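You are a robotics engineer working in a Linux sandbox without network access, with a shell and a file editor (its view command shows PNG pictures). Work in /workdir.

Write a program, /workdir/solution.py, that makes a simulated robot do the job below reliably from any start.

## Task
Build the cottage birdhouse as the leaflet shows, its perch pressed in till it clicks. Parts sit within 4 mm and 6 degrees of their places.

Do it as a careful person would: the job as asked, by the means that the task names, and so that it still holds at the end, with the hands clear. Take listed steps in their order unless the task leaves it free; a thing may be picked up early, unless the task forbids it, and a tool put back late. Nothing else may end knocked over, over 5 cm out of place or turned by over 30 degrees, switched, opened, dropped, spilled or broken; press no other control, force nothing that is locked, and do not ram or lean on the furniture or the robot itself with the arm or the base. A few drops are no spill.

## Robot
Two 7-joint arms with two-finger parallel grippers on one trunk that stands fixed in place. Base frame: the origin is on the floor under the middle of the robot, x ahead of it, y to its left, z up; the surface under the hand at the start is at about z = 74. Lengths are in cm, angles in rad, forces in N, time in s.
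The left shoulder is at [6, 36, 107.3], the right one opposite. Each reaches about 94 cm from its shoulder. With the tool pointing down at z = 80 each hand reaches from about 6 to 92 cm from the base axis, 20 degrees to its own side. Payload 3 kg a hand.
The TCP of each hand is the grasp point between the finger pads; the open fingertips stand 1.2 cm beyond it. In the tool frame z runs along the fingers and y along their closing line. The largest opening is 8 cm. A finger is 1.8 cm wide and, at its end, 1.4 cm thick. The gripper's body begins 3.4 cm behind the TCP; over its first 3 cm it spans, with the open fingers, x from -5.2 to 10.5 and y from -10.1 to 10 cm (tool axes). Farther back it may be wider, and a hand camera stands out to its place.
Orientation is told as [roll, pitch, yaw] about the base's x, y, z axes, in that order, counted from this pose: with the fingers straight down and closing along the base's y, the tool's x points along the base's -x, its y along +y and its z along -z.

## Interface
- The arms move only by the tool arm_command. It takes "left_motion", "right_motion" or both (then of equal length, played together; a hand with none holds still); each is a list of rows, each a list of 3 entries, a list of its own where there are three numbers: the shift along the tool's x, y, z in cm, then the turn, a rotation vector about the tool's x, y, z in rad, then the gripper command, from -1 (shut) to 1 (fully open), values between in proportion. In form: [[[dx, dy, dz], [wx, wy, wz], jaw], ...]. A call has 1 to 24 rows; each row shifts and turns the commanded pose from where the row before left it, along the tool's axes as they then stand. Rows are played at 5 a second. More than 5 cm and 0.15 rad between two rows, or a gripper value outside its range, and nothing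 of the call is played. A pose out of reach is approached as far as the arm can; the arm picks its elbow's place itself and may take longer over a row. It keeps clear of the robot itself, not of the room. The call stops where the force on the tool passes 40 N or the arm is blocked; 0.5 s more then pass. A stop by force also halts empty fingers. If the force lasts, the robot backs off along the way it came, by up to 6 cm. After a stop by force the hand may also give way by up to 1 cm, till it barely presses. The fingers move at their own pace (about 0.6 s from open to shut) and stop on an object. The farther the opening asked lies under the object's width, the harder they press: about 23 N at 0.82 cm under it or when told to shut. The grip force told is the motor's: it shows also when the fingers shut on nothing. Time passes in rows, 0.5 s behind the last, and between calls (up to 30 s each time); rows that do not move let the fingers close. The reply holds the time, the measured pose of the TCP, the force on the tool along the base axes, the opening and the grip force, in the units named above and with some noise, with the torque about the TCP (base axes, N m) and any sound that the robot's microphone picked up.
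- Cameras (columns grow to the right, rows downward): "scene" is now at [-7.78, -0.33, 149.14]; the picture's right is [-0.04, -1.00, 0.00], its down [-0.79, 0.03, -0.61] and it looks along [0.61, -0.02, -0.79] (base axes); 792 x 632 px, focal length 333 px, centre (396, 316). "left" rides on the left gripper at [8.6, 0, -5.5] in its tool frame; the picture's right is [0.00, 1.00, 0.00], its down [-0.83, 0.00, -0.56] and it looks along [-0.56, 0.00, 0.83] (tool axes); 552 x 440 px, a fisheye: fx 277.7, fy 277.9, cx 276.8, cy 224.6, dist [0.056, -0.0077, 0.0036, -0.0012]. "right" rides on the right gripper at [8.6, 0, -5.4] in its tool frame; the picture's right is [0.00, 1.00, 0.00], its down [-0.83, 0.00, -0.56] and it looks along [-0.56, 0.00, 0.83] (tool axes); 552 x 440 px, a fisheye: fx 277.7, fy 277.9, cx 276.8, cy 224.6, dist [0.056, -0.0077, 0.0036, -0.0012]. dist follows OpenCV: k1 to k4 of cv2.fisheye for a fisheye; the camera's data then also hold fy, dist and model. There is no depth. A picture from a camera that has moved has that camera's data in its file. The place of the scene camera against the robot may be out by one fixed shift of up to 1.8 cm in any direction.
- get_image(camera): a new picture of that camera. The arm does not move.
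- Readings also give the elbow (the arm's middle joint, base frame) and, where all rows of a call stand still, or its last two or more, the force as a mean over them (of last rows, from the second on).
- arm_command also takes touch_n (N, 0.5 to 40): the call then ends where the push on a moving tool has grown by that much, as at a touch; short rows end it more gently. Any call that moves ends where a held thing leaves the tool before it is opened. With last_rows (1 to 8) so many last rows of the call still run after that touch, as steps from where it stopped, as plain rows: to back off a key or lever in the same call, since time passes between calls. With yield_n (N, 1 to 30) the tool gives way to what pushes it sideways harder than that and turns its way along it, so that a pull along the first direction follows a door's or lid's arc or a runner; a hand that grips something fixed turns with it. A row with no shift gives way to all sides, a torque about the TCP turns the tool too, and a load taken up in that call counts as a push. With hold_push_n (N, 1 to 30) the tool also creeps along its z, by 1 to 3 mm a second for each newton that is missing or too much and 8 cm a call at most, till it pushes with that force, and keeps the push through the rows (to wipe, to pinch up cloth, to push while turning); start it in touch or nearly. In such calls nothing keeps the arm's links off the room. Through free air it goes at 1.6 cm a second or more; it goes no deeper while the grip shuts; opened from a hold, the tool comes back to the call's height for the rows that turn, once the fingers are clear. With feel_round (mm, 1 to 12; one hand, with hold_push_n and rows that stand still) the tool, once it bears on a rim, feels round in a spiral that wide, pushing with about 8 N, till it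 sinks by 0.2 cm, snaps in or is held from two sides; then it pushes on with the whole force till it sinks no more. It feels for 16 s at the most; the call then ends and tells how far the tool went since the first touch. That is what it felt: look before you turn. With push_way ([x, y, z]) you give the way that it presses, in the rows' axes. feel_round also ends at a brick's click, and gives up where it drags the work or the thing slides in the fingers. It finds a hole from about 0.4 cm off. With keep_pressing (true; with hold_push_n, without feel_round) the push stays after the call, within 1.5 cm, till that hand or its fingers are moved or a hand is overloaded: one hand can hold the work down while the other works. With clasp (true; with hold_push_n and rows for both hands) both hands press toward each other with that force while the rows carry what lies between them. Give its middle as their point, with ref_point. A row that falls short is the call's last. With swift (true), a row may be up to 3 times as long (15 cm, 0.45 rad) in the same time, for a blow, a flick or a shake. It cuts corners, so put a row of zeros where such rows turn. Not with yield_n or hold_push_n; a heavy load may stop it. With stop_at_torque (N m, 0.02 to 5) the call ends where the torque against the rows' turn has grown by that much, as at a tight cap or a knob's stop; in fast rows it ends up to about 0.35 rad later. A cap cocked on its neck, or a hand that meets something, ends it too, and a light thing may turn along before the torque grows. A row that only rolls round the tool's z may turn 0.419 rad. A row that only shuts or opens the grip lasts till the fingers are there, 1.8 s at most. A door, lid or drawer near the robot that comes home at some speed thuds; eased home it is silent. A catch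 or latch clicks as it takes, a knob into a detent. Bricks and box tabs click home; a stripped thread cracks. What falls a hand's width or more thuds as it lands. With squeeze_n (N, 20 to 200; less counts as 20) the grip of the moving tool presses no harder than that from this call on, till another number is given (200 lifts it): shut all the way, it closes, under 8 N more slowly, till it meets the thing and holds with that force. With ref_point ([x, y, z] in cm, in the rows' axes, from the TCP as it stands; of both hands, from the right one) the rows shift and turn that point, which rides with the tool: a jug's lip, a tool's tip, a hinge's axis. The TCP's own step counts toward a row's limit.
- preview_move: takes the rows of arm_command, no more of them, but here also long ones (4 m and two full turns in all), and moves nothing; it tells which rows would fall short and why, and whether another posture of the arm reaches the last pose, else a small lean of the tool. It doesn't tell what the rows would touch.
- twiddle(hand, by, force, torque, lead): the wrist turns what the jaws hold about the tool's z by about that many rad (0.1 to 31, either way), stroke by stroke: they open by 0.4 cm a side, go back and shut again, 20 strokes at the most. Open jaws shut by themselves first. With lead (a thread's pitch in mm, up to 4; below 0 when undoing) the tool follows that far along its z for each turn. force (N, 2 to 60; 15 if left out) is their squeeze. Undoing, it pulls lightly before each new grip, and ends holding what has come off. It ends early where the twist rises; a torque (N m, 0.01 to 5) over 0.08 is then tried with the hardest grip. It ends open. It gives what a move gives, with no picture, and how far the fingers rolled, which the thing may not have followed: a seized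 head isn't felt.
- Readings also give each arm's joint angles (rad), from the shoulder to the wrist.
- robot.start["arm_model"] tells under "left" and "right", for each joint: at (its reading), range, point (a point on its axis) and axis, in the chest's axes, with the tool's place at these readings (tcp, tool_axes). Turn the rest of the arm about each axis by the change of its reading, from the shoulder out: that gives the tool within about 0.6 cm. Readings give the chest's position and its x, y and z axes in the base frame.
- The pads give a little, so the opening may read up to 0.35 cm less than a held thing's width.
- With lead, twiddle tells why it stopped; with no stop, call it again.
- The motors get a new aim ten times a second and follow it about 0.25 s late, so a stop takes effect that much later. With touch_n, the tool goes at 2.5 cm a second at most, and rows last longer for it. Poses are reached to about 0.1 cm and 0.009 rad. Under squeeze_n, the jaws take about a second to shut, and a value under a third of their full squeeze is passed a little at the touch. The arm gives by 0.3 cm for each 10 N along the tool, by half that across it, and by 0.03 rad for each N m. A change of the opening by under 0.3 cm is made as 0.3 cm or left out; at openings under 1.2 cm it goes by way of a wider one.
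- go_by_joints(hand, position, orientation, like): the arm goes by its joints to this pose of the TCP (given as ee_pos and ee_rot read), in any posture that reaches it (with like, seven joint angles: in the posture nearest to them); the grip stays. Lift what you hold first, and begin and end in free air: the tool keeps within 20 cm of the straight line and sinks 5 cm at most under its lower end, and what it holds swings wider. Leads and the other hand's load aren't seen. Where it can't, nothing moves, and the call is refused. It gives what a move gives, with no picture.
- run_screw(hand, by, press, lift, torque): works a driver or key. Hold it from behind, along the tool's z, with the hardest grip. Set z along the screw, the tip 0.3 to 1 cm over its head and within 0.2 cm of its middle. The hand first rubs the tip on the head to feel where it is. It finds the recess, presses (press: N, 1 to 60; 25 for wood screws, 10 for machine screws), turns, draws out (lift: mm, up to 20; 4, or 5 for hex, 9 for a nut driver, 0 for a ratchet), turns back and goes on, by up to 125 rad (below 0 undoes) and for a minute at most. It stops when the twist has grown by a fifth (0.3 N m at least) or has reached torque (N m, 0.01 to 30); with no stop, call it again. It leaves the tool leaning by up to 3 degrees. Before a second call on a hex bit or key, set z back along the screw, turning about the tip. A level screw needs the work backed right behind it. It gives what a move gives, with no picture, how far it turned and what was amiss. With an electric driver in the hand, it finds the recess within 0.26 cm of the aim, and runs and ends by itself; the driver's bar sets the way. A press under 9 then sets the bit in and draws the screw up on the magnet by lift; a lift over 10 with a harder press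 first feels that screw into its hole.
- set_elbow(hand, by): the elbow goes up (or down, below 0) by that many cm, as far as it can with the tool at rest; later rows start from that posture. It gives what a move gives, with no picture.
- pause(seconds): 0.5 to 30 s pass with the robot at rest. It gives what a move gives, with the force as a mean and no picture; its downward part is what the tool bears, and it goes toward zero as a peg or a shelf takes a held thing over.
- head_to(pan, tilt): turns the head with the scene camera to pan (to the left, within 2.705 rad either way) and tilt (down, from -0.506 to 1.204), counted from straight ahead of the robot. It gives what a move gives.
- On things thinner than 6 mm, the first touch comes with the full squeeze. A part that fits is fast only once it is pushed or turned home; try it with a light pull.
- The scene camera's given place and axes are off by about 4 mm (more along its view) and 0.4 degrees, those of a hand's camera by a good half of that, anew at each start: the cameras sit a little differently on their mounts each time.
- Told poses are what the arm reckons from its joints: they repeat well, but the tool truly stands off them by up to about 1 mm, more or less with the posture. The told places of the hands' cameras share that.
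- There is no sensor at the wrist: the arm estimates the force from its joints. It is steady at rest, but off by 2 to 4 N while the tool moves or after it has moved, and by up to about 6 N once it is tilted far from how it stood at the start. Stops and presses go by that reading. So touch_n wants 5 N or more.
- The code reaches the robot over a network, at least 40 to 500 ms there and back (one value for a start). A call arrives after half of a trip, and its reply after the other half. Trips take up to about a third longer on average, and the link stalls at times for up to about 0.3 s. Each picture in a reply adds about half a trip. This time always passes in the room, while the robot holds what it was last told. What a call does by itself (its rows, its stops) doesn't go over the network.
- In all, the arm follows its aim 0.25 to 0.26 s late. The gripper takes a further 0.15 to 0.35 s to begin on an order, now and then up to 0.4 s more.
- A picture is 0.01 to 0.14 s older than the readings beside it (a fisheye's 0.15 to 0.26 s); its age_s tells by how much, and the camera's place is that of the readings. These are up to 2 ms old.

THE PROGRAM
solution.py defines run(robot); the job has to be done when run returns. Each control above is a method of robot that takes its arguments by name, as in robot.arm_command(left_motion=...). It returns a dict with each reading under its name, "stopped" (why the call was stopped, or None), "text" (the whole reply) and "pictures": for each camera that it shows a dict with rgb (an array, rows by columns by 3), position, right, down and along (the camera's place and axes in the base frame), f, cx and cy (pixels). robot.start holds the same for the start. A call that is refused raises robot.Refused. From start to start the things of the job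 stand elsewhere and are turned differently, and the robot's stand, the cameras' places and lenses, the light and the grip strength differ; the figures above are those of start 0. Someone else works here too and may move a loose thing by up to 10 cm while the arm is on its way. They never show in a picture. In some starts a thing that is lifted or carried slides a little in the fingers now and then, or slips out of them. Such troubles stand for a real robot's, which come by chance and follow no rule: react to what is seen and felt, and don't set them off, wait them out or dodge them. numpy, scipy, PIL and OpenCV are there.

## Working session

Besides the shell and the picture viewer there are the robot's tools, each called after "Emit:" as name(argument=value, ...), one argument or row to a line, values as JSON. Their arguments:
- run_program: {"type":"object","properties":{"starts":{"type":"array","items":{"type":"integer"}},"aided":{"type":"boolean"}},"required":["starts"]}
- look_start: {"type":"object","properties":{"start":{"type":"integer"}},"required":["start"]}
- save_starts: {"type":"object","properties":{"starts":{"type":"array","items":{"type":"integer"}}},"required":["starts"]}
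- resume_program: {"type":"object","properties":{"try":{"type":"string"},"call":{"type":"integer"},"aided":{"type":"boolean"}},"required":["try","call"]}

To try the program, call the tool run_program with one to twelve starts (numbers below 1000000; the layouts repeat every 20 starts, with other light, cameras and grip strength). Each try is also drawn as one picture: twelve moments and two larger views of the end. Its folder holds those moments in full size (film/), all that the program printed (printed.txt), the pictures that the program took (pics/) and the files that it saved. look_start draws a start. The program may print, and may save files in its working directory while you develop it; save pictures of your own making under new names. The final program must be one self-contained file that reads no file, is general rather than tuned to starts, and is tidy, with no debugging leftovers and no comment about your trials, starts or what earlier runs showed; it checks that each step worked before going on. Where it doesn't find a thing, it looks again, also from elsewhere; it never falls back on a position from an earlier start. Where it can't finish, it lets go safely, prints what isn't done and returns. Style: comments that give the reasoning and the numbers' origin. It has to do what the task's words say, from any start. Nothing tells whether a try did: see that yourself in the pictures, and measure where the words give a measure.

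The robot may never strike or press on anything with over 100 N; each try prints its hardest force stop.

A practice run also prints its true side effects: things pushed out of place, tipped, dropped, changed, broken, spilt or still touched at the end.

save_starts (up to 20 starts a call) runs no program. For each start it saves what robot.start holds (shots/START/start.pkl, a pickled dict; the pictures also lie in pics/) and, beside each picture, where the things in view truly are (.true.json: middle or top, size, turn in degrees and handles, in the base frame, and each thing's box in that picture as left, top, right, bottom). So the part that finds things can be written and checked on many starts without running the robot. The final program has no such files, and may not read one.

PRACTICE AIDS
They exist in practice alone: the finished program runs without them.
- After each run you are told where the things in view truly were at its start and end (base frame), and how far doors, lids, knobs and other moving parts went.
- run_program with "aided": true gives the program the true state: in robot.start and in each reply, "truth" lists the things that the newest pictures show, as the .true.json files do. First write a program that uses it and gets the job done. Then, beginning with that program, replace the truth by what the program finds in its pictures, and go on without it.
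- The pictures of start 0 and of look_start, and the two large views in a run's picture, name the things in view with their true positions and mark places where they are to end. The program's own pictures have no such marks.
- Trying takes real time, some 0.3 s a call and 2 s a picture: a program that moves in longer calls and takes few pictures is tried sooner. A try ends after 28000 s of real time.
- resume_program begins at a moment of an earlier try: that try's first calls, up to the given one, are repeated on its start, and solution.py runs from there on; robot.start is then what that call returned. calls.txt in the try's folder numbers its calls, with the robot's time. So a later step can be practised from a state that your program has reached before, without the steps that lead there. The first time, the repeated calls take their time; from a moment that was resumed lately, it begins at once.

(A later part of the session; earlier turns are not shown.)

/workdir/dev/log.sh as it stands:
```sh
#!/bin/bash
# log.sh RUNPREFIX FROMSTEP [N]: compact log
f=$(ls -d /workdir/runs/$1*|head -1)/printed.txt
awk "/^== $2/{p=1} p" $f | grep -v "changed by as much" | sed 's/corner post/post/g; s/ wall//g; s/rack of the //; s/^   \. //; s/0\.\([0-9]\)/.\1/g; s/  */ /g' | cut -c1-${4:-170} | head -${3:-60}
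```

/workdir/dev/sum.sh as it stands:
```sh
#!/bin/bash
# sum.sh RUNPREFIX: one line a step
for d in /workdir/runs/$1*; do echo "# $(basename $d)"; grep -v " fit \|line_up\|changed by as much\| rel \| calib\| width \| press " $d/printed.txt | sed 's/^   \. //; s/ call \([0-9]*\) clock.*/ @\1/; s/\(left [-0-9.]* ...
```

Emit:
run_program(
  starts=[101,102,104,105,107,108],
)

```text
start 101: the program ran to its end; ended at 738 s after 459 calls; force stops 0; side effects: none; picture: runs/023_start101/film.png
truly, at the start (base frame, cm): birdhouse base middle [52.7, -8.3, 75.1], turned 43.0 degrees; nest plug middle [33.9, -56.3, 75.5], turned 89.0 degrees; seed cake middle [40.3, -62.3, 75.5], turned -120.0 degrees; corner post middle [38.4, 30.0, 80.8], turned -99.0 degrees; corner post middle [44.2, 29.1, 80.8], turned -99.0 degrees; corner post middle [49.9, 28.1, 80.8], turned -99.0 degrees; corner post middle [55.6, 27.1, 80.8], turned -99.0 degrees; window wall middle [37.1, 14.8, 80.3], turned -88.0 degrees; window wall middle [43.1, 15.0, 80.3], turned -88.0 degrees; entrance wall middle [48.6, 15.2, 82.9], turned -88.0 degrees; gable wall middle [54.8, 15.4, 82.9], turned -88.0 degrees; picket fence middle [39.3, -39.0, 77.4], turned -107.0 degrees; picket fence middle [44.3, -40.6, 77.4], turned -107.0 degrees; birdhouse roof middle [61.2, -35.9, 79.0], turned -34.0 degrees; carved finch middle [30.8, -8.8, 74.9], turned 115.0 degrees; perch middle [33.5, -19.7, 74.6], turned -87.0 degrees
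truly, at the end (base frame, cm): birdhouse base middle [58.0, -4.0, 75.1], turned -90.0 degrees; nest plug middle [60.5, -4.0, 76.3], turned -177.0 degrees; seed cake middle [50.3, -4.1, 76.3], turned -39.0 degrees; corner post middle [55.5, 1.6, 80.8], turned -90.0 degrees; corner post middle [55.5, -9.5, 80.8], turned -179.0 degrees; corner post middle [65.5, 1.6, 80.8], turned -89.0 degrees; corner post middle [65.6, -9.4, 80.8], turned -90.0 degrees; window wall middle [60.6, -9.4, 81.7], turned -180.0 degrees; window wall middle [60.4, 1.6, 81.7], turned 0.0 degrees; entrance wall middle [55.0, -3.9, 84.3], turned -89.0 degrees; gable wall middle [65.5, -3.9, 84.3], turned -89.0 degrees; picket fence middle [39.3, -39.0, 77.4], turned -107.0 degrees; picket fence middle [44.3, -40.6, 77.4], turned -107.0 degrees; birdhouse roof middle [61.2, -35.9, 79.0], turned -34.0 degrees; carved finch middle [30.8, -8.8, 74.9], turned 115.0 degrees; perch middle [33.4, -19.7, 74.6], turned -86.0 degrees
005 -0.003  0.004]
   . left -0.03 [ 0.9 -1.1  0.1]
   . left 0.06 [ 0.8 -1.   1.3]
   . rel [-0.016  0.032  0.064]
   . fit 53 | base 1.00 0.11 0.02 -0.01 r -1 -1 0
   . fit 53 | base 1.00 -0.02 -0.01 -0.02 r 0 -1 3 | window wall 0.92 0.01 0.00 0.01 r 0 0 6 | seed cake 0.00 0.00 0.00 0.00 r 0 0 0
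== entrance wall call 370 clock 590.9 538.5 cpu 22
   . fit 54 | rack of the walls 0.64 0.08 -0.06 -0.00 r 0 0 -3
   . fit 54 | rack of the walls 0.81 -0.21 -0.01 -0.00 r 0 0 0 | entrance wall 0.94 -0.06 0.02 -0.00 r -12 -2 -4
   . width entrance wall 0.6 [ 0.2 -0.7  0.6] 42.1
   . fit 55 | entrance wall 0.94 -0.13 0.01 0.04 r 2 9 2 | base 1.00 -0.02 0.04 -0.00 r 0 0 1
   . fit 55 | entrance wall 0.94 -0.01 0.00 -0.01 r 2 1 2 | base 1.00 0.00 -0.00 -0.00 r 0 0 0 | corner post 0.00 0.00 0.00 0.00 r 0 0 0 | corner post 1.00 -0.02 -0.00 -0.00 r 0 0 -4
   . fit 56 | entrance wall 0.92 -0.13 0.01 0.04 r 2 9 1 | base 1.00 0.01 0.01 0.00 r -1 0 0
   . fit 56 | entrance wall 0.92 -0.02 0.00 -0.01 r 2 1 1 | base 1.00 0.00 -0.00 0.00 r 0 0 0 | corner post 0.00 0.00 0.00 0.00 r 0 0 0 | corner post 1.00 -0.02 -0.01 -0.00 r 0 0 -6
   . line_up [-0.028  0.067  0.043] [ 0.003 -0.002  0.   ]
   . left 0.02 [-0.4 -1.7  1.2]
   . left 0.07 [-0.6 -0.2  2.3]
   . rel [ 0.002 -0.081 -0.002]
   . fit 57 | base 1.00 -0.01 -0.02 0.01 r -1 -1 0
   . fit 57 | base 1.00 -0.00 -0.00 -0.00 r 0 0 0 | window wall 0.92 -0.02 0.00 -0.01 r 0 0 4
== perch call 401 clock 643.4 594.1 cpu 24
   . fit 58 | perch 0.63 0.15 -0.13 0.00 r 0 0 42
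   . fit 58 | perch 0.90 0.26 -0.13 -0.00 r 0 0 39
   . fit 59 | perch 0.84 -0.08 -0.01 0.00 r 0 0 15
   . fit 59 | perch 0.81 -0.10 -0.01 -0.00 r 0 0 11
   . width perch 1.15 [ 0.  -1.2  2.3] 42.0
perch: the left hand fell 3.3 cm and 0.01 rad short: None
== perch call 423 clock 682.1 685.5 cpu 24
perch: the left hand fell 6.8 cm and 0.01 rad short: None
== perch call 426 clock 687.6 690.9 cpu 24
perch: the left hand fell 5.0 cm and 0.01 rad short: None
== perch call 429 clock 693.1 696.4 cpu 24
perch: the left hand fell 3.6 cm and 0.01 rad short: None
== perch call 432 clock 698.5 701.9 cpu 24
perch: the left hand fell 3.0 cm and 0.00 rad short: None
left hand: the left hand fell 2.1 cm and 0.00 rad short: None
right hand: the right hand fell 24.6 cm and 3.03 rad short: None
right hand: the right hand fell 23.6 cm and 2.92 rad short: None
right hand: the right hand fell 22.5 cm and 2.81 rad short: None
Not done: perch, picket fence 1, picket fence 2, roof, finch

start 102: the program ran to its end; ended at 861 s after 538 calls; force stops 0; side effects: none; picture: runs/023_start102/film.png
truly, at the start (base frame, cm): birdhouse base middle [51.2, -5.5, 75.1], turned 86.0 degrees; nest plug middle [44.4, -58.4, 75.5], turned -88.0 degrees; seed cake middle [51.8, -24.3, 75.5], turned 169.0 degrees; corner post middle [47.0, 32.8, 80.8], turned -69.0 degrees; corner post middle [52.4, 34.9, 80.8], turned -69.0 degrees; corner post middle [57.8, 36.9, 80.8], turned -69.0 degrees; corner post middle [63.2, 39.0, 80.8], turned -69.0 degrees; window wall middle [27.2, 18.2, 80.3], turned -98.0 degrees; window wall middle [33.1, 17.3, 80.3], turned -98.0 degrees; entrance wall middle [38.6, 16.5, 82.9], turned -98.0 degrees; gable wall middle [44.7, 15.6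, 82.9], turned -98.0 degrees; picket fence middle [30.0, -36.6, 77.4], turned -55.0 degrees; picket fence middle [34.3, -33.6, 77.4], turned -55.0 degrees; birdhouse roof middle [59.3, -37.7, 79.0], turned -171.0 degrees; carved finch middle [36.6, -52.6, 74.9], turned 40.0 degrees; perch middle [28.7, -9.5, 74.6], turned -71.0 degrees
truly, at the end (base frame, cm): birdhouse base middle [52.3, -3.9, 75.1], turned -90.0 degrees; nest plug middle [54.8, -3.8, 76.3], turned -11.0 degrees; seed cake middle [44.5, -4.0, 76.3], turned 159.0 degrees; corner post middle [49.7, 1.6, 80.8], turned -90.0 degrees; corner post middle [49.8, -9.4, 80.8], turned 179.0 degrees; corner post middle [59.7, 1.6, 80.8], turned 178.0 degrees; corner post middle [59.8, -9.4, 80.8], turned -178.0 degrees; window wall middle [54.7, -9.5, 81.7], turned 180.0 degrees; window wall middle [54.7, 1.6, 81.7], turned 0.0 degrees; entrance wall middle [49.3, -3.9, 84.3], turned -89.0 degrees; gable wall middle [59.8, -3.9, 84.3], turned -90.0 degrees; picket fence middle [30.0, -36.6, 77.4], turned -55.0 degrees; picket fence middle [34.3, -33.6, 77.4], turned -55.0 degrees; birdhouse roof middle [59.3, -37.7, 79.0], turned -171.0 degrees; carved finch middle [36.6, -52.6, 74.9], turned 40.0 degrees; perch middle [47.0, -3.9, 82.2], turned -89.0 degrees
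 0.01 0.01 r 0 0 2
== perch call 451 clock 736.7 685.9 cpu 24
   . fit 67 | perch 0.81 -0.07 -0.16 0.00 r 0 0 18
   . fit 67 | perch 0.67 -0.06 -0.15 0.00 r 0 0 19
   . width perch 1.18 [ 3.7 -1.8  0.6] 25.1
   . fit 68 | base 0.00 0.00 -0.03 -0.05 r 1 0 1
   . fit 68 | base 0.00 0.02 0.01 -0.03 r 0 0 0 | window wall 0.91 0.04 0.03 -0.00 r 0 1 -1 | entrance wall 0.35 -0.01 -0.01 -0.00 r 0 0 -16 | corner post 0.57 -0.03 0.01 -0.01 r 0 -1 -23 | seed cake 0.00 0.00 0.00 0.00 r 0 0 0
   . fit 69 | perch 0.56 0.03 -0.01 0.01 r 1 -2 0 | base 0.99 0.05 0.10 0.02 r -4 0 0
   . fit 69 | perch 0.53 0.02 -0.01 0.01 r 0 0 0 | base 1.00 -0.01 -0.05 -0.01 r -2 0 0 | entrance wall 0.87 -0.08 0.04 0.00 r 0 -2 2
   . fit 70 | perch 0.73 0.18 -0.01 -0.14 r 1 -2 0 | base 1.00 0.01 0.02 0.00 r -7 1 1
   . fit 70 | perch 0.70 0.03 -0.01 0.01 r 1 0 0 | base 1.00 -0.01 -0.06 -0.00 r -2 0 -1 | entrance wall 0.68 -0.08 0.03 -0.01 r -1 -2 4
   . line_up [ 0.077 -0.052 -0.086] [-0.008  0.005 -0.005]
   . fit 71 | base 1.00 -0.00 -0.02 -0.02 r 0 0 0
   . perch [-0.05   0.129 -0.025] [-1.3 -3.3  1.2]
   . press [46.08 -3.94 83.14] [-3.4 -3.2  1.4] [2.3 0.  0.1] 1.2
   . press [46.17 -3.88 83.17] [-7.2 -4.9  2.6] [2.3 0.  0.1] 1.2
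   . press [46.25 -3.9  83.16] [-8.7 -3.6  2.6] [2.3 0.  0.1] 1.2
   . press [46.36 -3.87 83.15] [-10.3  -4.1   3.8] [2.3 0.  0.1] 1.2
   . press [46.43 -3.87 83.14] [-12.1  -3.1   3.7] [2.3 0.  0.1] 1.2
   . call 492 arm_command stopped: None | ['heard: snap']
   . press [46.58 -3.87 83.2 ] [-13.9  -5.    7.7] [2.3 0.  0.1] 1.2
   . fit 72 | base 0.98 0.29 0.15 -0.02 r -5 0 5
   . fit 72 | base 1.00 -0.00 -0.04 0.00 r 0 0 0 | window wall 0.10 0.01 -0.00 0.00 r 0 0 -2 | window wall 0.00 0.00 0.00 0.00 r 0 0 0 | gable wall 0.00 0.00 0.00 0.00 r 0 0 0 | corner post 0.00 0.00 0.00 0.00 r 0 0 0 | corner post 0.00 0.00 0.00 0.00 r 0 0 0 | nest plug 0.00 0.00 0.00 0.00 r 0 0 0
== picket fence 1 call 499 clock 824.1 825.3 cpu 26
picket fence 1: there is no way to take the picket fence
== picket fence 1 call 509 clock 833.7 838.5 cpu 26
picket fence 1: there is no way to take the picket fence
== picket fence 1 call 516 clock 833.7 843.4 cpu 26
picket fence 1: there is no way to take the picket fence
== picket fence 1 call 523 clock 833.7 848.2 cpu 26
picket fence 1: there is no way to take the picket fence
== picket fence 1 call 529 clock 833.7 848.2 cpu 26
picket fence 1: there is no way to take the picket fence
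Not done: picket fence 1, picket fence 2, roof, finch

start 104: the program ran to its end; ended at 1352 s after 686 calls; force stops 0; side effects: none; picture: runs/023_start104/film.png
truly, at the start (base frame, cm): birdhouse base middle [65.0, -4.3, 75.1], turned -33.0 degrees; nest plug middle [46.6, -39.9, 75.5], turned -77.0 degrees; seed cake middle [40.0, -34.8, 75.5], turned 83.0 degrees; corner post middle [50.4, 47.5, 80.8], turned -113.0 degrees; corner post middle [55.7, 45.3, 80.8], turned -113.0 degrees; corner post middle [61.1, 43.0, 80.8], turned -113.0 degrees; corner post middle [66.4, 40.8, 80.8], turned -113.0 degrees; window wall middle [42.3, 25.5, 80.3], turned -84.0 degrees; window wall middle [48.2, 26.1, 80.3], turned -84.0 degrees; entrance wall middle [53.8, 26.7, 82.9], turned -84.0 degrees; gable wall middle [59.9, 27.4, 82.9], turned -84.0 degrees; picket fence middle [37.9, -20.0, 77.4], turned -81.0 degrees; picket fence middle [43.0, -19.2, 77.4], turned -81.0 degrees; birdhouse roof middle [75.1, -33.3, 79.0], turned -72.0 degrees; carved finch middle [54.4, -27.3, 74.9], turned 137.0 degrees; perch middle [45.1, -5.1, 74.6], turned -81.0 degrees
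truly, at the end (base frame, cm): birdhouse base middle [54.0, -1.9, 75.1], turned -90.0 degrees; nest plug middle [56.6, -1.9, 76.3], turned -14.0 degrees; seed cake middle [46.3, -1.9, 76.3], turned 90.0 degrees; corner post middle [51.5, 3.7, 80.8], turned -180.0 degrees; corner post middle [51.6, -7.4, 80.8], turned 179.0 degrees; corner post middle [61.5, 3.7, 80.8], turned -180.0 degrees; corner post middle [61.6, -7.3, 80.8], turned -180.0 degrees; window wall middle [56.6, -7.4, 81.7], turned -180.0 degrees; window wall middle [56.6, 3.7, 81.7], turned 0.0 degrees; entrance wall middle [51.2, -1.8, 84.3], turned -89.0 degrees; gable wall middle [61.6, -1.7, 84.3], turned -89.0 degrees; picket fence middle [45.7, -7.9, 77.6], turned -90.0 degrees; picket fence middle [45.7, 4.1, 77.6], turned -90.0 degrees; birdhouse roof middle [56.8, -1.7, 90.0], turned -90.0 degrees; carved finch middle [54.4, -27.3, 74.9], turned 137.0 degrees; perch middle [48.9, -1.8, 82.2], turned -89.0 degrees
 6 (right hand): the arm was blocked (forearm on something outside); the commanded pose is now the measured one
== finch call 634 clock 1247.8 1267.8 cpu 35
   . fit 95 | finch 0.84 0.02 -0.01 -0.00 r 0 0 1
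   . fit 95 | finch 0.37 -0.02 -0.03 -0.00 r 0 0 -8
   . fit 95 | finch 0.43 0.04 -0.00 -0.00 r 0 0 9
   . fit 95 | finch 0.58 0.01 -0.00 -0.00 r 0 0 3
   . call 645 arm_command stopped: stopped in row 6 (right hand): the arm was blocked (forearm on something outside); the commanded pose is now the measured one | []
finch: the right hand fell 3.9 cm and 0.02 rad short: stopped in row 6 (right hand): the arm was blocked (forearm on something outside); the commanded pose is now the measured one
== finch call 646 clock 1270.7 1286.7 cpu 35
   . fit 96 | finch 0.85 -0.02 -0.02 -0.01 r 0 0 0
   . fit 96 | finch 0.43 -0.03 -0.04 -0.00 r 0 0 -2
   . fit 96 | finch 0.38 -0.06 -0.03 0.00 r 0 0 20
   . fit 96 | finch 0.53 -0.02 -0.01 -0.00 r 0 0 2
   . call 657 arm_command stopped: stopped in row 6 (right hand): the arm was blocked (forearm on something outside); the commanded pose is now the measured one | []
finch: the right hand fell 4.0 cm and 0.02 rad short: stopped in row 6 (right hand): the arm was blocked (forearm on something outside); the commanded pose is now the measured one
== finch call 658 clock 1289.7 1305.9 cpu 35
   . fit 97 | finch 0.83 0.01 0.01 -0.01 r 0 0 -1
   . fit 97 | finch 0.49 -0.01 0.02 -0.00 r 0 0 26
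   . fit 97 | finch 0.41 -0.04 0.00 -0.00 r 0 0 11
   . fit 97 | finch 0.57 -0.02 0.01 -0.00 r 0 0 8
   . call 669 arm_command stopped: stopped in row 6 (right hand): the arm was blocked (forearm on something outside); the commanded pose is now the measured one | []
finch: the right hand fell 3.9 cm and 0.02 rad short: stopped in row 6 (right hand): the arm was blocked (forearm on something outside); the commanded pose is now the measured one
== finch call 670 clock 1309.0 1325.3 cpu 35
   . fit 98 | finch 0.86 0.00 0.03 -0.00 r 0 0 3
   . fit 98 | finch 0.40 -0.05 0.04 -0.00 r 0 0 5
   . fit 98 | finch 0.39 -0.05 0.03 0.00 r 0 0 3
   . fit 98 | finch 0.55 -0.03 0.05 -0.00 r 0 0 16
   . call 681 arm_command stopped: stopped in row 6 (right hand): the arm was blocked (forearm on something outside); the commanded pose is now the measured one | []
finch: the right hand fell 4.1 cm and 0.02 rad short: stopped in row 6 (right hand): the arm was blocked (forearm on something outside); the commanded pose is now the measured one
Not done: finch

start 105: the program ran to its end; ended at 107 s after 67 calls; force stops 0; side effects: none; picture: runs/023_start105/film.png
truly, at the start (base frame, cm): birdhouse base middle [65.0, -7.9, 75.1], turned 76.0 degrees; nest plug middle [56.3, -56.9, 75.5], turned -176.0 degrees; seed cake middle [74.4, -54.3, 75.5], turned 148.0 degrees; corner post middle [43.0, 31.4, 80.8], turned -72.0 degrees; corner post middle [48.5, 33.2, 80.8], turned -72.0 degrees; corner post middle [54.0, 34.9, 80.8], turned -72.0 degrees; corner post middle [59.6, 36.7, 80.8], turned -72.0 degrees; window wall middle [54.5, 18.3, 80.3], turned -88.0 degrees; window wall middle [60.5, 18.5, 80.3], turned -88.0 degrees; entrance wall middle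 [66.0, 18.6, 82.9], turned -88.0 degrees; gable wall middle [72.2, 18.8, 82.9], turned -88.0 degrees; picket fence middle [48.5, -30.4, 77.4], turned -105.0 degrees; picket fence middle [53.5, -31.7, 77.4], turned -105.0 degrees; birdhouse roof middle [70.5, -35.2, 79.0], turned 114.0 degrees; carved finch middle [54.2, -49.9, 74.9], turned 82.0 degrees; perch middle [47.6, -17.7, 74.6], turned -70.0 degrees
truly, at the end (base frame, cm): birdhouse base middle [65.0, -7.9, 75.1], turned 76.0 degrees; nest plug middle [56.3, -56.9, 75.5], turned -176.0 degrees; seed cake middle [74.4, -54.3, 75.5], turned 148.0 degrees; corner post middle [43.0, 31.4, 80.8], turned -72.0 degrees; corner post middle [48.5, 33.2, 80.8], turned -72.0 degrees; corner post middle [54.0, 34.9, 80.8], turned -72.0 degrees; corner post middle [59.6, 36.7, 80.8], turned -72.0 degrees; window wall middle [54.5, 18.3, 80.3], turned -88.0 degrees; window wall middle [60.5, 18.5, 80.3], turned -88.0 degrees; entrance wall middle [66.0, 18.6, 82.9], turned -88.0 degrees; gable wall middle [72.2, 18.8, 82.9], turned -88.0 degrees; picket fence middle [48.5, -30.4, 77.4], turned -105.0 degrees; picket fence middle [53.5, -31.7, 77.4], turned -105.0 degrees; birdhouse roof middle [70.5, -35.2, 79.0], turned 114.0 degrees; carved finch middle [54.2, -49.9, 74.9], turned 82.0 degrees; perch middle [47.6, -17.7, 74.6], turned -70.0 degrees
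== survey call 0 clock 0.0 0.0 cpu 1
== base call 10 clock 9.9 11.2 cpu 9
   . fit 2 | base 1.00 0.03 -0.48 0.05 r 0 -1 9
   . calib right [-0.124 -0.08  -0.016  0.001 -0.002 -0.002 -0.035  0.08   0.151  0.002 -0.003  0.002] [1. 1. 1. 1. 1. 1. 1.]
   . site [54. -4.] -90 ['perch']
base: there is no way to take the perch
== base call 50 clock 21.2 75.9 cpu 13
   . site [54. -4.] -90 ['perch']
base: there is no way to take the perch
== base call 53 clock 21.2 82.0 cpu 16
   . site [54. -4.] -90 ['perch']
base: there is no way to take the perch
== base call 56 clock 21.2 87.6 cpu 19
   . site [54. -4.] -90 ['perch']
base: there is no way to take the perch
== base call 59 clock 21.2 93.4 cpu 21
   . site [54. -4.] -90 ['perch']
base: there is no way to take the perch
Not done: base, seed cake, nest plug, corner post 1, corner post 2, corner post 3, corner post 4, gable wall, window wall 1, window wall 2, entrance wall, perch, picket fence 1, picket fence 2, roof, finch

start 107: the program ran to its end; ended at 430 s after 330 calls; force stops 0; side effects: none; picture: runs/023_start107/film.png
truly, at the start (base frame, cm): birdhouse base middle [66.7, 4.7, 75.1], turned -90.0 degrees; nest plug middle [59.7, -48.5, 75.5], turned 77.0 degrees; seed cake middle [46.0, -42.0, 75.5], turned -78.0 degrees; corner post middle [54.8, 38.7, 80.8], turned -69.0 degrees; corner post middle [60.2, 40.8, 80.8], turned -69.0 degrees; corner post middle [65.6, 43.0, 80.8], turned -69.0 degrees; corner post middle [71.0, 45.1, 80.8], turned -69.0 degrees; window wall middle [61.8, 26.1, 80.3], turned -94.0 degrees; window wall middle [67.7, 25.7, 80.3], turned -94.0 degrees; entrance wall middle [73.3, 25.3, 82.9], turned -94.0 degrees; gable wall middle [79.4, 25.0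, 82.9], turned -94.0 degrees; picket fence middle [47.3, -25.4, 77.4], turned -76.0 degrees; picket fence middle [52.4, -24.1, 77.4], turned -76.0 degrees; birdhouse roof middle [69.1, -22.3, 79.0], turned 6.0 degrees; carved finch middle [51.3, -5.9, 74.9], turned -119.0 degrees; perch middle [61.9, -9.2, 74.6], turned -107.0 degrees
truly, at the end (base frame, cm): birdhouse base middle [56.0, -4.0, 75.1], turned -90.0 degrees; nest plug middle [58.5, -3.9, 76.3], turned 130.0 degrees; seed cake middle [48.3, -3.9, 76.3], turned -16.0 degrees; corner post middle [54.8, 38.7, 80.8], turned -69.0 degrees; corner post middle [60.2, 40.8, 80.8], turned -69.0 degrees; corner post middle [65.6, 43.0, 80.8], turned -69.0 degrees; corner post middle [77.3, 47.1, 76.4], turned -71.0 degrees; window wall middle [61.8, 26.1, 80.3], turned -94.0 degrees; window wall middle [67.7, 25.7, 80.3], turned -94.0 degrees; entrance wall middle [73.3, 25.3, 82.9], turned -94.0 degrees; gable wall middle [79.4, 25.0, 82.9], turned -94.0 degrees; picket fence middle [47.3, -25.4, 77.4], turned -76.0 degrees; picket fence middle [52.4, -24.1, 77.4], turned -76.0 degrees; birdhouse roof middle [69.1, -22.3, 79.0], turned 6.0 degrees; carved finch middle [69.0, -39.0, 74.9], turned -29.0 degrees; perch middle [56.4, -40.3, 74.6], turned 118.0 degrees
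ed pose is now the measured one | ['heard: thud']
the corner post has slipped out of the fingers
   . fit 31 | base 0.00 0.00 0.00 0.00 r 0 0 0
   . fit 31 | base 0.00 0.00 0.00 0.00 r 0 0 0 | corner post 0.00 0.00 0.00 0.00 r 0 0 0 | seed cake 0.00 0.00 0.00 0.00 r 0 0 0 | nest plug 0.00 0.00 0.00 0.00 r 0 0 0
   . fit 32 | base 0.00 0.00 0.00 0.00 r 0 0 0
   . fit 32 | base 0.00 0.00 0.00 0.00 r 0 0 0 | corner post 0.00 0.00 0.00 0.00 r 0 0 0 | seed cake 0.00 0.00 0.00 0.00 r 0 0 0 | nest plug 0.00 0.00 0.00 0.00 r 0 0 0
   . fit 33 | rack of the posts 1.00 0.03 0.03 -0.01 r 0 0 1
   . fit 33 | rack of the posts 1.00 -0.03 -0.00 -0.00 r 0 0 -1 | corner post 0.28 0.02 0.00 -0.00 r -3 1 0 | corner post 0.00 0.00 0.00 0.00 r 0 0 0
corner post 1: the corner post was not in its place
== corner post 1 call 222 clock 335.4 261.7 cpu 17
   . fit 34 | corner post 0.18 -0.03 0.12 -0.00 r 0 0 3
   . fit 35 | corner post 0.26 0.11 -0.00 0.00 r 0 0 -2
   . fit 36 | corner post 0.25 -0.41 -0.04 -0.00 r 0 0 -1
   . fit 37 | corner post 0.27 -0.08 0.07 -0.00 r 0 0 6
   . fit 38 | corner post 0.28 -0.21 0.04 -0.00 r 0 0 3
corner post 1: the corner post does not stay put
== corner post 1 call 250 clock 361.4 338.3 cpu 19
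   . fit 39 | corner post 0.22 -0.22 -0.03 -0.00 r 0 0 4
   . fit 40 | corner post 0.23 -0.20 -0.11 -0.00 r 0 0 2
   . fit 41 | corner post 0.25 -0.18 -0.03 -0.00 r 0 0 4
   . fit 42 | corner post 0.24 -0.21 -0.01 -0.00 r 0 0 1
   . fit 43 | corner post 0.27 -0.28 0.05 -0.00 r 0 0 17
corner post 1: the corner post does not stay put
== corner post 1 call 275 clock 382.5 363.4 cpu 21
   . fit 44 | corner post 0.24 -0.11 0.05 -0.00 r 0 0 2
   . fit 45 | corner post 0.24 -0.16 -0.04 -0.00 r 0 0 4
   . fit 46 | corner post 0.25 0.02 -0.04 0.00 r 0 0 3
   . fit 47 | corner post 0.34 -0.21 -0.31 -0.00 r 0 0 -5
   . fit 48 | corner post 0.23 0.19 0.23 0.00 r 0 0 6
corner post 1: the corner post does not stay put
== corner post 1 call 300 clock 403.6 384.5 cpu 23
   . fit 49 | corner post 0.21 -0.22 -0.03 -0.00 r 0 0 -3
   . fit 50 | corner post 0.19 -0.19 0.02 -0.00 r 0 0 0
   . fit 51 | corner post 0.22 0.07 0.05 0.00 r 0 0 0
   . fit 52 | corner post 0.34 -0.21 -0.01 -0.00 r 0 0 -13
   . fit 53 | corner post 0.26 -0.18 0.03 -0.00 r 0 0 2
corner post 1: the corner post does not stay put
Not done: corner post 1, corner post 2, corner post 3, corner post 4, gable wall, window wall 1, window wall 2, entrance wall, perch, picket fence 1, picket fence 2, roof, finch

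start 108: the program ran to its end; ended at 880 s after 505 calls; force stops 0; side effects: none; picture: runs/023_start108/film.png
truly, at the start (base frame, cm): birdhouse base middle [60.3, -5.3, 75.1], turned -166.0 degrees; nest plug middle [61.0, -51.2, 75.5], turned 18.0 degrees; seed cake middle [42.9, -60.9, 75.5], turned -121.0 degrees; corner post middle [41.6, 40.1, 80.8], turned -114.0 degrees; corner post middle [46.9, 37.8, 80.8], turned -114.0 degrees; corner post middle [52.2, 35.4, 80.8], turned -114.0 degrees; corner post middle [57.5, 33.0, 80.8], turned -114.0 degrees; window wall middle [49.6, 18.2, 80.3], turned -80.0 degrees; window wall middle [55.5, 19.3, 80.3], turned -80.0 degrees; entrance wall middle [61.0, 20.2, 82.9], turned -80.0 degrees; gable wall middle [67.1, 21.3, 82.9], turned -80.0 degrees; picket fence middle [44.0, -32.1, 77.4], turned -125.0 degrees; picket fence middle [48.3, -35.1, 77.4], turned -125.0 degrees; birdhouse roof middle [73.8, -33.2, 79.0], turned 3.0 degrees; carved finch middle [40.8, -2.7, 74.9], turned 51.0 degrees; perch middle [38.7, -14.5, 74.6], turned -61.0 degrees
truly, at the end (base frame, cm): birdhouse base middle [53.9, -4.1, 75.1], turned -90.0 degrees; nest plug middle [56.4, -4.1, 76.3], turned 84.0 degrees; seed cake middle [46.2, -4.2, 76.3], turned -35.0 degrees; corner post middle [51.4, 1.4, 80.8], turned 180.0 degrees; corner post middle [51.4, -9.6, 80.8], turned 180.0 degrees; corner post middle [61.4, 1.4, 80.8], turned 179.0 degrees; corner post middle [61.4, -9.6, 80.8], turned 180.0 degrees; window wall middle [56.4, -9.7, 81.7], turned 180.0 degrees; window wall middle [56.3, 1.4, 81.7], turned 0.0 degrees; entrance wall middle [50.9, -4.1, 84.3], turned -90.0 degrees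; gable wall middle [61.4, -4.2, 84.3], turned -90.0 degrees; picket fence middle [44.0, -32.1, 77.4], turned -125.0 degrees; picket fence middle [48.3, -35.1, 77.4], turned -125.0 degrees; birdhouse roof middle [73.8, -33.2, 79.0], turned 3.0 degrees; carved finch middle [55.9, -39.2, 74.9], turned 52.0 degrees; perch middle [40.9, -22.5, 74.6], turned -101.0 degrees
58 | entrance wall 0.94 -0.04 -0.01 -0.01 r 3 -2 1 | base 1.00 0.00 -0.00 -0.01 r 0 0 0 | corner post 0.00 0.00 0.00 0.00 r 0 0 0 | corner post 1.00 -0.02 -0.01 -0.00 r 0 0 -1
   . fit 59 | entrance wall 0.94 -0.13 -0.00 0.01 r 2 2 0 | base 1.00 0.00 0.03 0.00 r -1 0 0
   . fit 59 | entrance wall 0.93 -0.04 -0.00 -0.01 r 2 -2 0 | base 1.00 0.00 -0.00 0.00 r -1 0 0 | corner post 0.00 0.00 0.00 0.00 r 0 0 0 | corner post 1.00 -0.03 -0.01 -0.00 r 0 0 -2
   . line_up [ 0.012  0.064 -0.01 ] [ 0.003 -0.001 -0.003]
   . left -0.06 [-0.4  1.3  0. ]
   . left 0.1 [-0.3  0.4 -0.9]
   . rel [ 0.039 -0.022  0.011]
   . fit 60 | base 1.00 0.02 -0.00 -0.01 r -3 -1 1
   . fit 60 | base 1.00 -0.00 -0.01 -0.01 r 0 0 0 | window wall 0.94 0.00 0.00 0.00 r 0 0 -5
== perch call 424 clock 714.4 663.3 cpu 25
   . fit 61 | perch 0.68 0.06 -0.25 0.00 r 0 0 -62
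   . fit 61 | perch 0.66 -0.07 -0.32 0.00 r 0 0 -54
   . width perch 1.19 [-0.2  0.8  0.3] 28.8
   . fit 62 | perch 0.64 0.04 0.03 0.00 r 0 0 -1
   . fit 62 | perch 0.61 -0.04 0.04 0.00 r 0 0 -3
perch: there is no way to take the perch
== perch call 448 clock 723.9 759.4 cpu 25
   . fit 63 | perch 0.78 -0.50 0.08 0.00 r 0 0 3
   . fit 63 | perch 0.53 -0.13 0.01 0.00 r 0 0 1
   . width perch 1.16 [ 1.3 -2.3  0. ] 28.6
   . fit 64 | base 0.00 -0.00 -0.07 -0.04 r 0 0 3
   . fit 64 | base 0.00 0.00 0.01 -0.03 r 0 0 0 | window wall 0.95 0.02 0.03 -0.01 r -1 0 -4 | seed cake 0.00 0.00 0.00 0.00 r 0 0 0
   . fit 65 | perch 0.51 -0.06 0.00 -0.11 r 0 3 0 | base 1.00 0.01 0.08 0.05 r 1 0 -7
   . fit 65 | perch 0.18 0.00 0.00 0.00 r 0 0 0 | base 1.00 0.00 0.02 0.05 r 0 0 0 | entrance wall 0.92 0.02 -0.04 0.02 r 0 0 9
perch: the perch does not sit in the fingers as it should
== perch call 474 clock 811.1 814.6 cpu 27
perch: the left hand fell 2.7 cm and 0.00 rad short: None
== perch call 477 clock 817.3 820.8 cpu 27
perch: the left hand fell 1.5 cm and 0.00 rad short: None
== perch call 480 clock 822.7 826.2 cpu 27
   . fit 66 | base 0.00 0.01 -0.08 -0.04 r 0 0 6
   . fit 66 | base 0.00 0.01 0.01 -0.02 r 0 0 0 | window wall 0.93 0.02 0.04 -0.00 r -1 0 -6 | window wall 0.59 -0.02 -0.01 0.00 r 0 0 0 | seed cake 0.00 0.00 0.00 0.00 r 0 0 0
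perch: the left hand fell 2.7 cm and 0.01 rad short: None
left hand: the left hand fell 6.0 cm and 0.00 rad short: None
left hand: the left hand fell 4.5 cm and 0.00 rad short: None
left hand: the left hand fell 3.5 cm and 0.00 rad short: None
Not done: perch, picket fence 1, picket fence 2, roof, finch
```

```bash
cd /workdir; dev/sum.sh 023 110 | cut -c1-1500; ls runs/023_start107 runs/023_start107/film | head -40
```

```text
# 023_start101
| survey @0;| base @9;site [58. -4.] -90 [];| seed cake @67;left 0.05;| nest plug @95;left 0.11;| post 1 @123;left 0.09;| post 2 @190;left 0.01;| post 3 @219;left -0.02;| post 4 @248;left 0.07;| gable @277;left 0.02;left 0.03;| window 1 @307;left 0.05;left 0.12;| window 2 @338;left -0.03;left 0.06;| entrance @370;left 0.02;left 0.07;| perch @401;perch: the left hand fell 3.3 cm and 0.01 rad short: None;| perch @423;perch: the left hand fell 6.8 cm and 0.01 rad short: None;| perch @426;perch: the left hand fell 5.0 cm and 0.01 rad short: None;| perch @429;perch: the left hand fell 3.6 cm and 0.01 rad short: None;| perch @432;perch: the left hand fell 3.0 cm and 0.00 rad short: None;left hand: the left hand fell 2.1 cm and 0.00 rad short: None;right hand: the right hand fell 24.6 cm and 3.03 rad short: None;right hand: the right hand fell 23.6 cm and 2.92 rad short: None;right hand: the right hand fell 22.5 cm and 2.81 rad short: None;Not done: perch, picket fence 1, picket fence 2, roof, finch;
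# 023_start102
| survey @0;| base @9;site [52. -4.] -90 [];call 59 stopped in row 5 (right hand): the held thing left the tool | ['heard: thud'];base: the base has slipped out of the fingers;| base @63;site [52. -4.] -90 [];| seed cake @85;left 0.14;| nest plug @112;nest plug: the nest plug will not line up;| nest plug @149;left 1.39;left 0.25;| post 1 @167;left 0.01;| post 2 @235;left -0.01;| post 3 @264;left 0.04;| post 4 @293;left 0.02;| gable @323;left 0.04;left 0.06;| window 1 @355;left 0.02;left 0.12;| window 2 @387;left 0.06;left 0.23;| entrance @420;left -0.01;left 0.13;| perch @451;perch [-0.05 0.129 -0.025] [-1.3 -3.3 1.2];call 492 None | ['heard: snap'];| picket fence 1 @499;picket fence 1: there is no way to take the picket fence;| picket fence 1 @509;picket fence 1: there is no way to take the picket fence;| picket fence 1 @516;picket fence 1: there is no way to take the picket fence;| picket fence 1 @523;picket fence 1: there is no way to take the picket fence;| picket fence 1 @529;picket fence 1: there is no way to take the picket fence;Not done: picket fence 1, picket fence 2, roof, finch;
# 023_start104
| survey @0;| base @10;site [54. -2.] -90 ['perch'];| seed cake @87;left 0.1;| nest plug @118;nest plug: the jaws missed the nest plug;| nest plug @135;left 0.16;| post 1 @171;left 0.02;| post 2 @240;left 0.01;| post 3 @268;left 0.01;| post 4 @299;left 1.06;left 1.16;left 1.16;left 0.0;| gable @347;left 0.02;left 0.01;| window 1 @377;left 0.05;left 0.07;| window 2 @407;left -0.0;left 0.02;| entrance @438;left 0.06;left 0.24;| perch @468;perch [ 0.015 -0.825 -0.031] [ 0.6 -0.7 0.3];perch [-0.025 0.072 0.098] [-2.8 -4. -1.4];call 522 None | ['heard: snap'];| picket fence 1 @529;left 0.11;| picket fence 2 @561;left 0.22;| roof @591;left 0.05;| finch @621;call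 633 stopped in row 6 (right hand): the arm was blocked (forearm on something outside) | [];finch: the right hand fell 4.1 cm and 0.02 rad short: stopped in row 6 (right hand): the arm was blocked (fore;| finch @634;call 645 stopped in row 6 (right hand): the arm was blocked (forearm on something outside) | [];finch: the right hand fell 3.9 cm and 0.02 rad short: stopped in row 6 (right hand): the arm was blocked (fore;| finch @646;call 657 stopped in row 6 (right hand): the arm was blocked (forearm on something outside) | [];finch: the right hand fell 4.0 cm and 0.02 rad short: stopped in row 6 (right hand): the arm was blocked (fore;| finch @658;call 669 stopped in row 6 (right hand): the arm was blocked (forearm on something outside) | [];finch: the right hand fell 3.9 cm and 0.02 rad short: stopped in row 6 (right hand):
# 023_start105
| survey @0;| base @10;site [54. -4.] -90 ['perch'];base: there is no way to take the perch;| base @50;site [54. -4.] -90 ['perch'];base: there is no way to take the perch;| base @53;site [54. -4.] -90 ['perch'];base: there is no way to take the perch;| base @56;site [54. -4.] -90 ['perch'];base: there is no way to take the perch;| base @59;site [54. -4.] -90 ['perch'];base: there is no way to take the perch;Not done: base, seed cake, nest plug, post 1, post 2, post 3, post 4, gable, window 1, window 2, entrance, per;
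# 023_start107
| survey @0;| base @9;site [56. -4.] -90 ['finch', 'perch'];| seed cake @107;left 0.11;| nest plug @135;left 0.15;| post 1 @162;call 214 stopped in row 6 (left hand): the held thing left the tool | ['heard: thud'];the post has slipped out of the fingers;post 1: the post was not in its place;| post 1 @222;post 1: the post does not stay put;| post 1 @250;post 1: the post does not stay put;| post 1 @275;post 1: the post does not stay put;| post 1 @300;post 1: the post does not stay put;Not done: post 1, post 2, post 3, post 4, gable, window 1, window 2, entrance, perch, picket fence 1, picket f;
# 023_start108
| survey @0;| base @9;site [54. -4.] -90 ['finch'];| seed cake @82;left 0.0;| nest plug @110;left 0.0;| post 1 @137;left -0.04;| post 2 @202;left -0.07;| post 3 @232;left 0.05;| post 4 @262;left 0.01;| gable @291;left 0.01;left -0.02;| window 1 @329;left -0.02;left 0.05;| window 2 @360;left -0.0;left 0.15;| entrance @393;left -0.06;left 0.1;| perch @424;perch: there is no way to take the perch;| perch @448;perch: the perch does not sit in the fingers as it should;| perch @474;perch: the left hand fell 2.7 cm and 0.00 rad short: None;| perch @477;perch: the left hand fell 1.5 cm and 0.00 rad short: None;| perch @480;perch: the left hand fell 2.7 cm and 0.01 rad short: None;left hand: the left hand fell 6.0 cm and 0.00 rad short: None;left hand: the left hand fell 4.5 cm and 0.00 rad short: None;left hand: the left hand fell 3.5 cm and 0.00 rad short: None;Not done: perch, picket fence 1, picket fence 2, roof, finch;
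runs/023_start107:
calls.txt
film
film.png
pics
printed.txt
solution.py
states.pkl
views.pkl

runs/023_start107/film:
00_0s.png
01_27s.png
02_51s.png
03_69s.png
04_94s.png
05_121s.png
06_157s.png
07_200s.png
08_249s.png
09_295s.png
10_367s.png
11_430s.png
```

View /workdir/runs/023_start107/film.png

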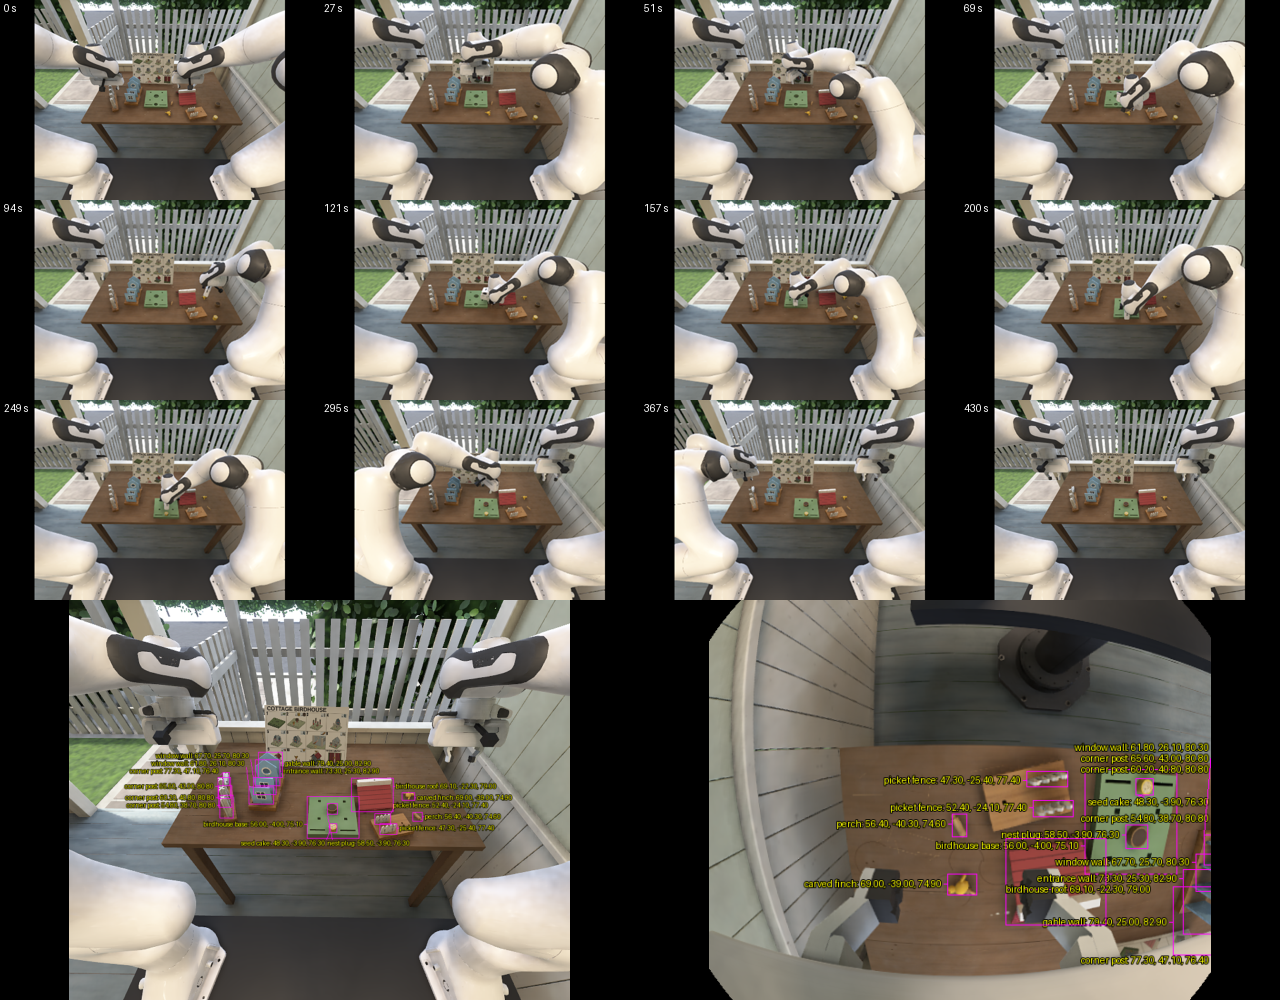

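```bash
cd /workdir; sed -n 208,218p runs/023_start107/calls.txt | cut -c1-200; echo; sed -n 55,62p runs/023_start102/calls.txt | cut -c1-200; dev/log.sh 023_start102 "nest plug" 34 150; dev/log.sh 023_start104 "nest plug" 12
```

```text
208 315.5 s get_image
209 317.6 s arm_command
210 318.6 s arm_command
211 321.8 s arm_command
212 323.6 s arm_command
213 325.8 s arm_command
214 327.6 s arm_command
215 329.6 s arm_command
216 331.2 s arm_command
217 332.3 s pause
218 332.4 s get_image

55 87.8 s arm_command
56 89.6 s arm_command
57 91.7 s arm_command
58 95.5 s arm_command
59 97.3 s arm_command
60 100.8 s arm_command
61 103.1 s arm_command
62 104.3 s pause
== nest plug call 112 clock 15.2 187.5 cpu 11
fit 17 | nest plug .87 -.07 .13 .02 r 0 0 0
width nest plug 4.25 [-.8 -.5 .7] 25.3
fit 18 | nest plug .64 .17 .01 .35 r 0 -58 0 | base 1.00 -.03 -.08 -.03 r 0 0 0
fit 18 | nest plug .62 -.00 .00 .00 r 0 0 0 | base 1.00 -.00 -.00 -.03 r 0 0 0
fit 19 | nest plug .68 .15 -.02 .02 r 0 74 0 | base 1.00 -.01 .01 -.02 r 0 0 0
fit 19 | nest plug .68 -.00 -.00 .00 r 0 0 0 | base 1.00 -.00 .00 -.02 r 0 0 0
line_up [.025 .448 .006] [ .079 0. -.001]
fit 20 | nest plug .41 .48 -.02 -.33 r 1 38 0 | base 1.00 .02 -.01 -.02 r 0 0 0
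fit 20 | nest plug .43 .00 -.01 -.00 r 0 0 0 | base 1.00 -.00 .00 -.02 r 0 0 0
line_up [-.025 .643 -.311] [ .04 .006 -.001]
fit 21 | nest plug .50 -.19 -.04 .12 r -1 -13 -2 | base 1.00 -.00 -.01 -.02 r 0 0 0
fit 21 | nest plug .56 -.01 -.00 .01 r -2 0 0 | base 1.00 .00 -.00 -.02 r 0 0 0
line_up [ .017 -.21 -.019] [-.01 -.004 -.002]
fit 22 | nest plug .91 -.45 .06 .30 r -1 -35 2 | base 1.00 .01 -.01 -.02 r 0 0 0
fit 22 | nest plug .90 -.01 .01 .00 r 0 0 0 | base 1.00 .00 -.00 -.02 r 0 0 0
line_up [ .125 -.762 .275] [-.052 -.004 .001]
fit 23 | nest plug .70 .12 -.00 -.08 r 0 1 0 | base 1.00 -.02 .03 -.02 r 0 0 0
fit 23 | nest plug .79 .01 .01 -.01 r 1 -3 0 | base 1.00 .00 -.00 -.02 r 0 0 0
line_up [-.061 .147 .183] [-.051 -.003 .001]
nest plug: the nest plug will not line up
== nest plug call 149 clock 189.2 239.9 cpu 12
fit 24 | nest plug .71 -.09 .01 .45 r 0 -1 0 | base 1.00 .01 -.02 -.02 r 0 0 0
fit 24 | nest plug .70 -.00 .00 .00 r 1 0 0 | base 1.00 .00 -.00 -.02 r 0 0 0
fit 25 | nest plug .64 .15 -.00 -.11 r 0 11 0 | base 1.00 -.01 -.01 -.03 r 0 0 0
fit 25 | nest plug .78 .02 -.00 -.01 r 1 -1 0 | base 1.00 -.00 -.00 -.03 r 0 0 0
line_up [ .039 .065 -.004] [ .001 -.001 .002]
left 1.39 [ .8 -.3 -.9]
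fit 26 | nest plug .71 .09 -.00 -.06 r 2 3 0 | base 1.00 -.01 -.01 -.02 r 0 0 0
fit 26 | nest plug .74 .02 .00 -.01 r 1 -1 0 | base 1.00 -.00 -.00 -.02 r 0 0 0
line_up [0. .01 .04] [ .001 -.001 .002]
left .25 [ .2 -1. 1. ]
rel [ .014 -.012 .11 ]
fit 27 | base 1.00 .01 .03 -.02 r 0 0 0
== nest plug call 118 clock 182.1 232.3 cpu 12
fit 18 | nest plug .86 -.14 -.39 .03 r 0 0 -1
width nest plug .0 [-1.1 -3.1 -.6] 26.9
nest plug: the jaws missed the nest plug
== nest plug call 135 clock 239.1 265.4 cpu 13
fit 19 | nest plug .22 -.21 .17 -.00 r 0 0 0
fit 20 | nest plug .88 -.03 -.00 .04 r 0 0 0
width nest plug 4.27 [-.1 -1.7 .4] 33.8
fit 21 | nest plug .66 .22 .01 -.10 r 1 -44 0 | base 1.00 -.02 .06 .02 r 2 1 0
fit 21 | nest plug .65 .00 .00 .00 r 1 0 0 | base 1.00 -.00 .00 .02 r 2 1 0
fit 22 | nest plug .87 -.15 .01 .19 r -2 30 0 | base 1.00 .01 -.03 .01 r 2 0 0
fit 22 | nest plug .87 -.00 -.00 .00 r -1 0 0 | base 1.00 -.00 .00 .01 r 2 0 0
```

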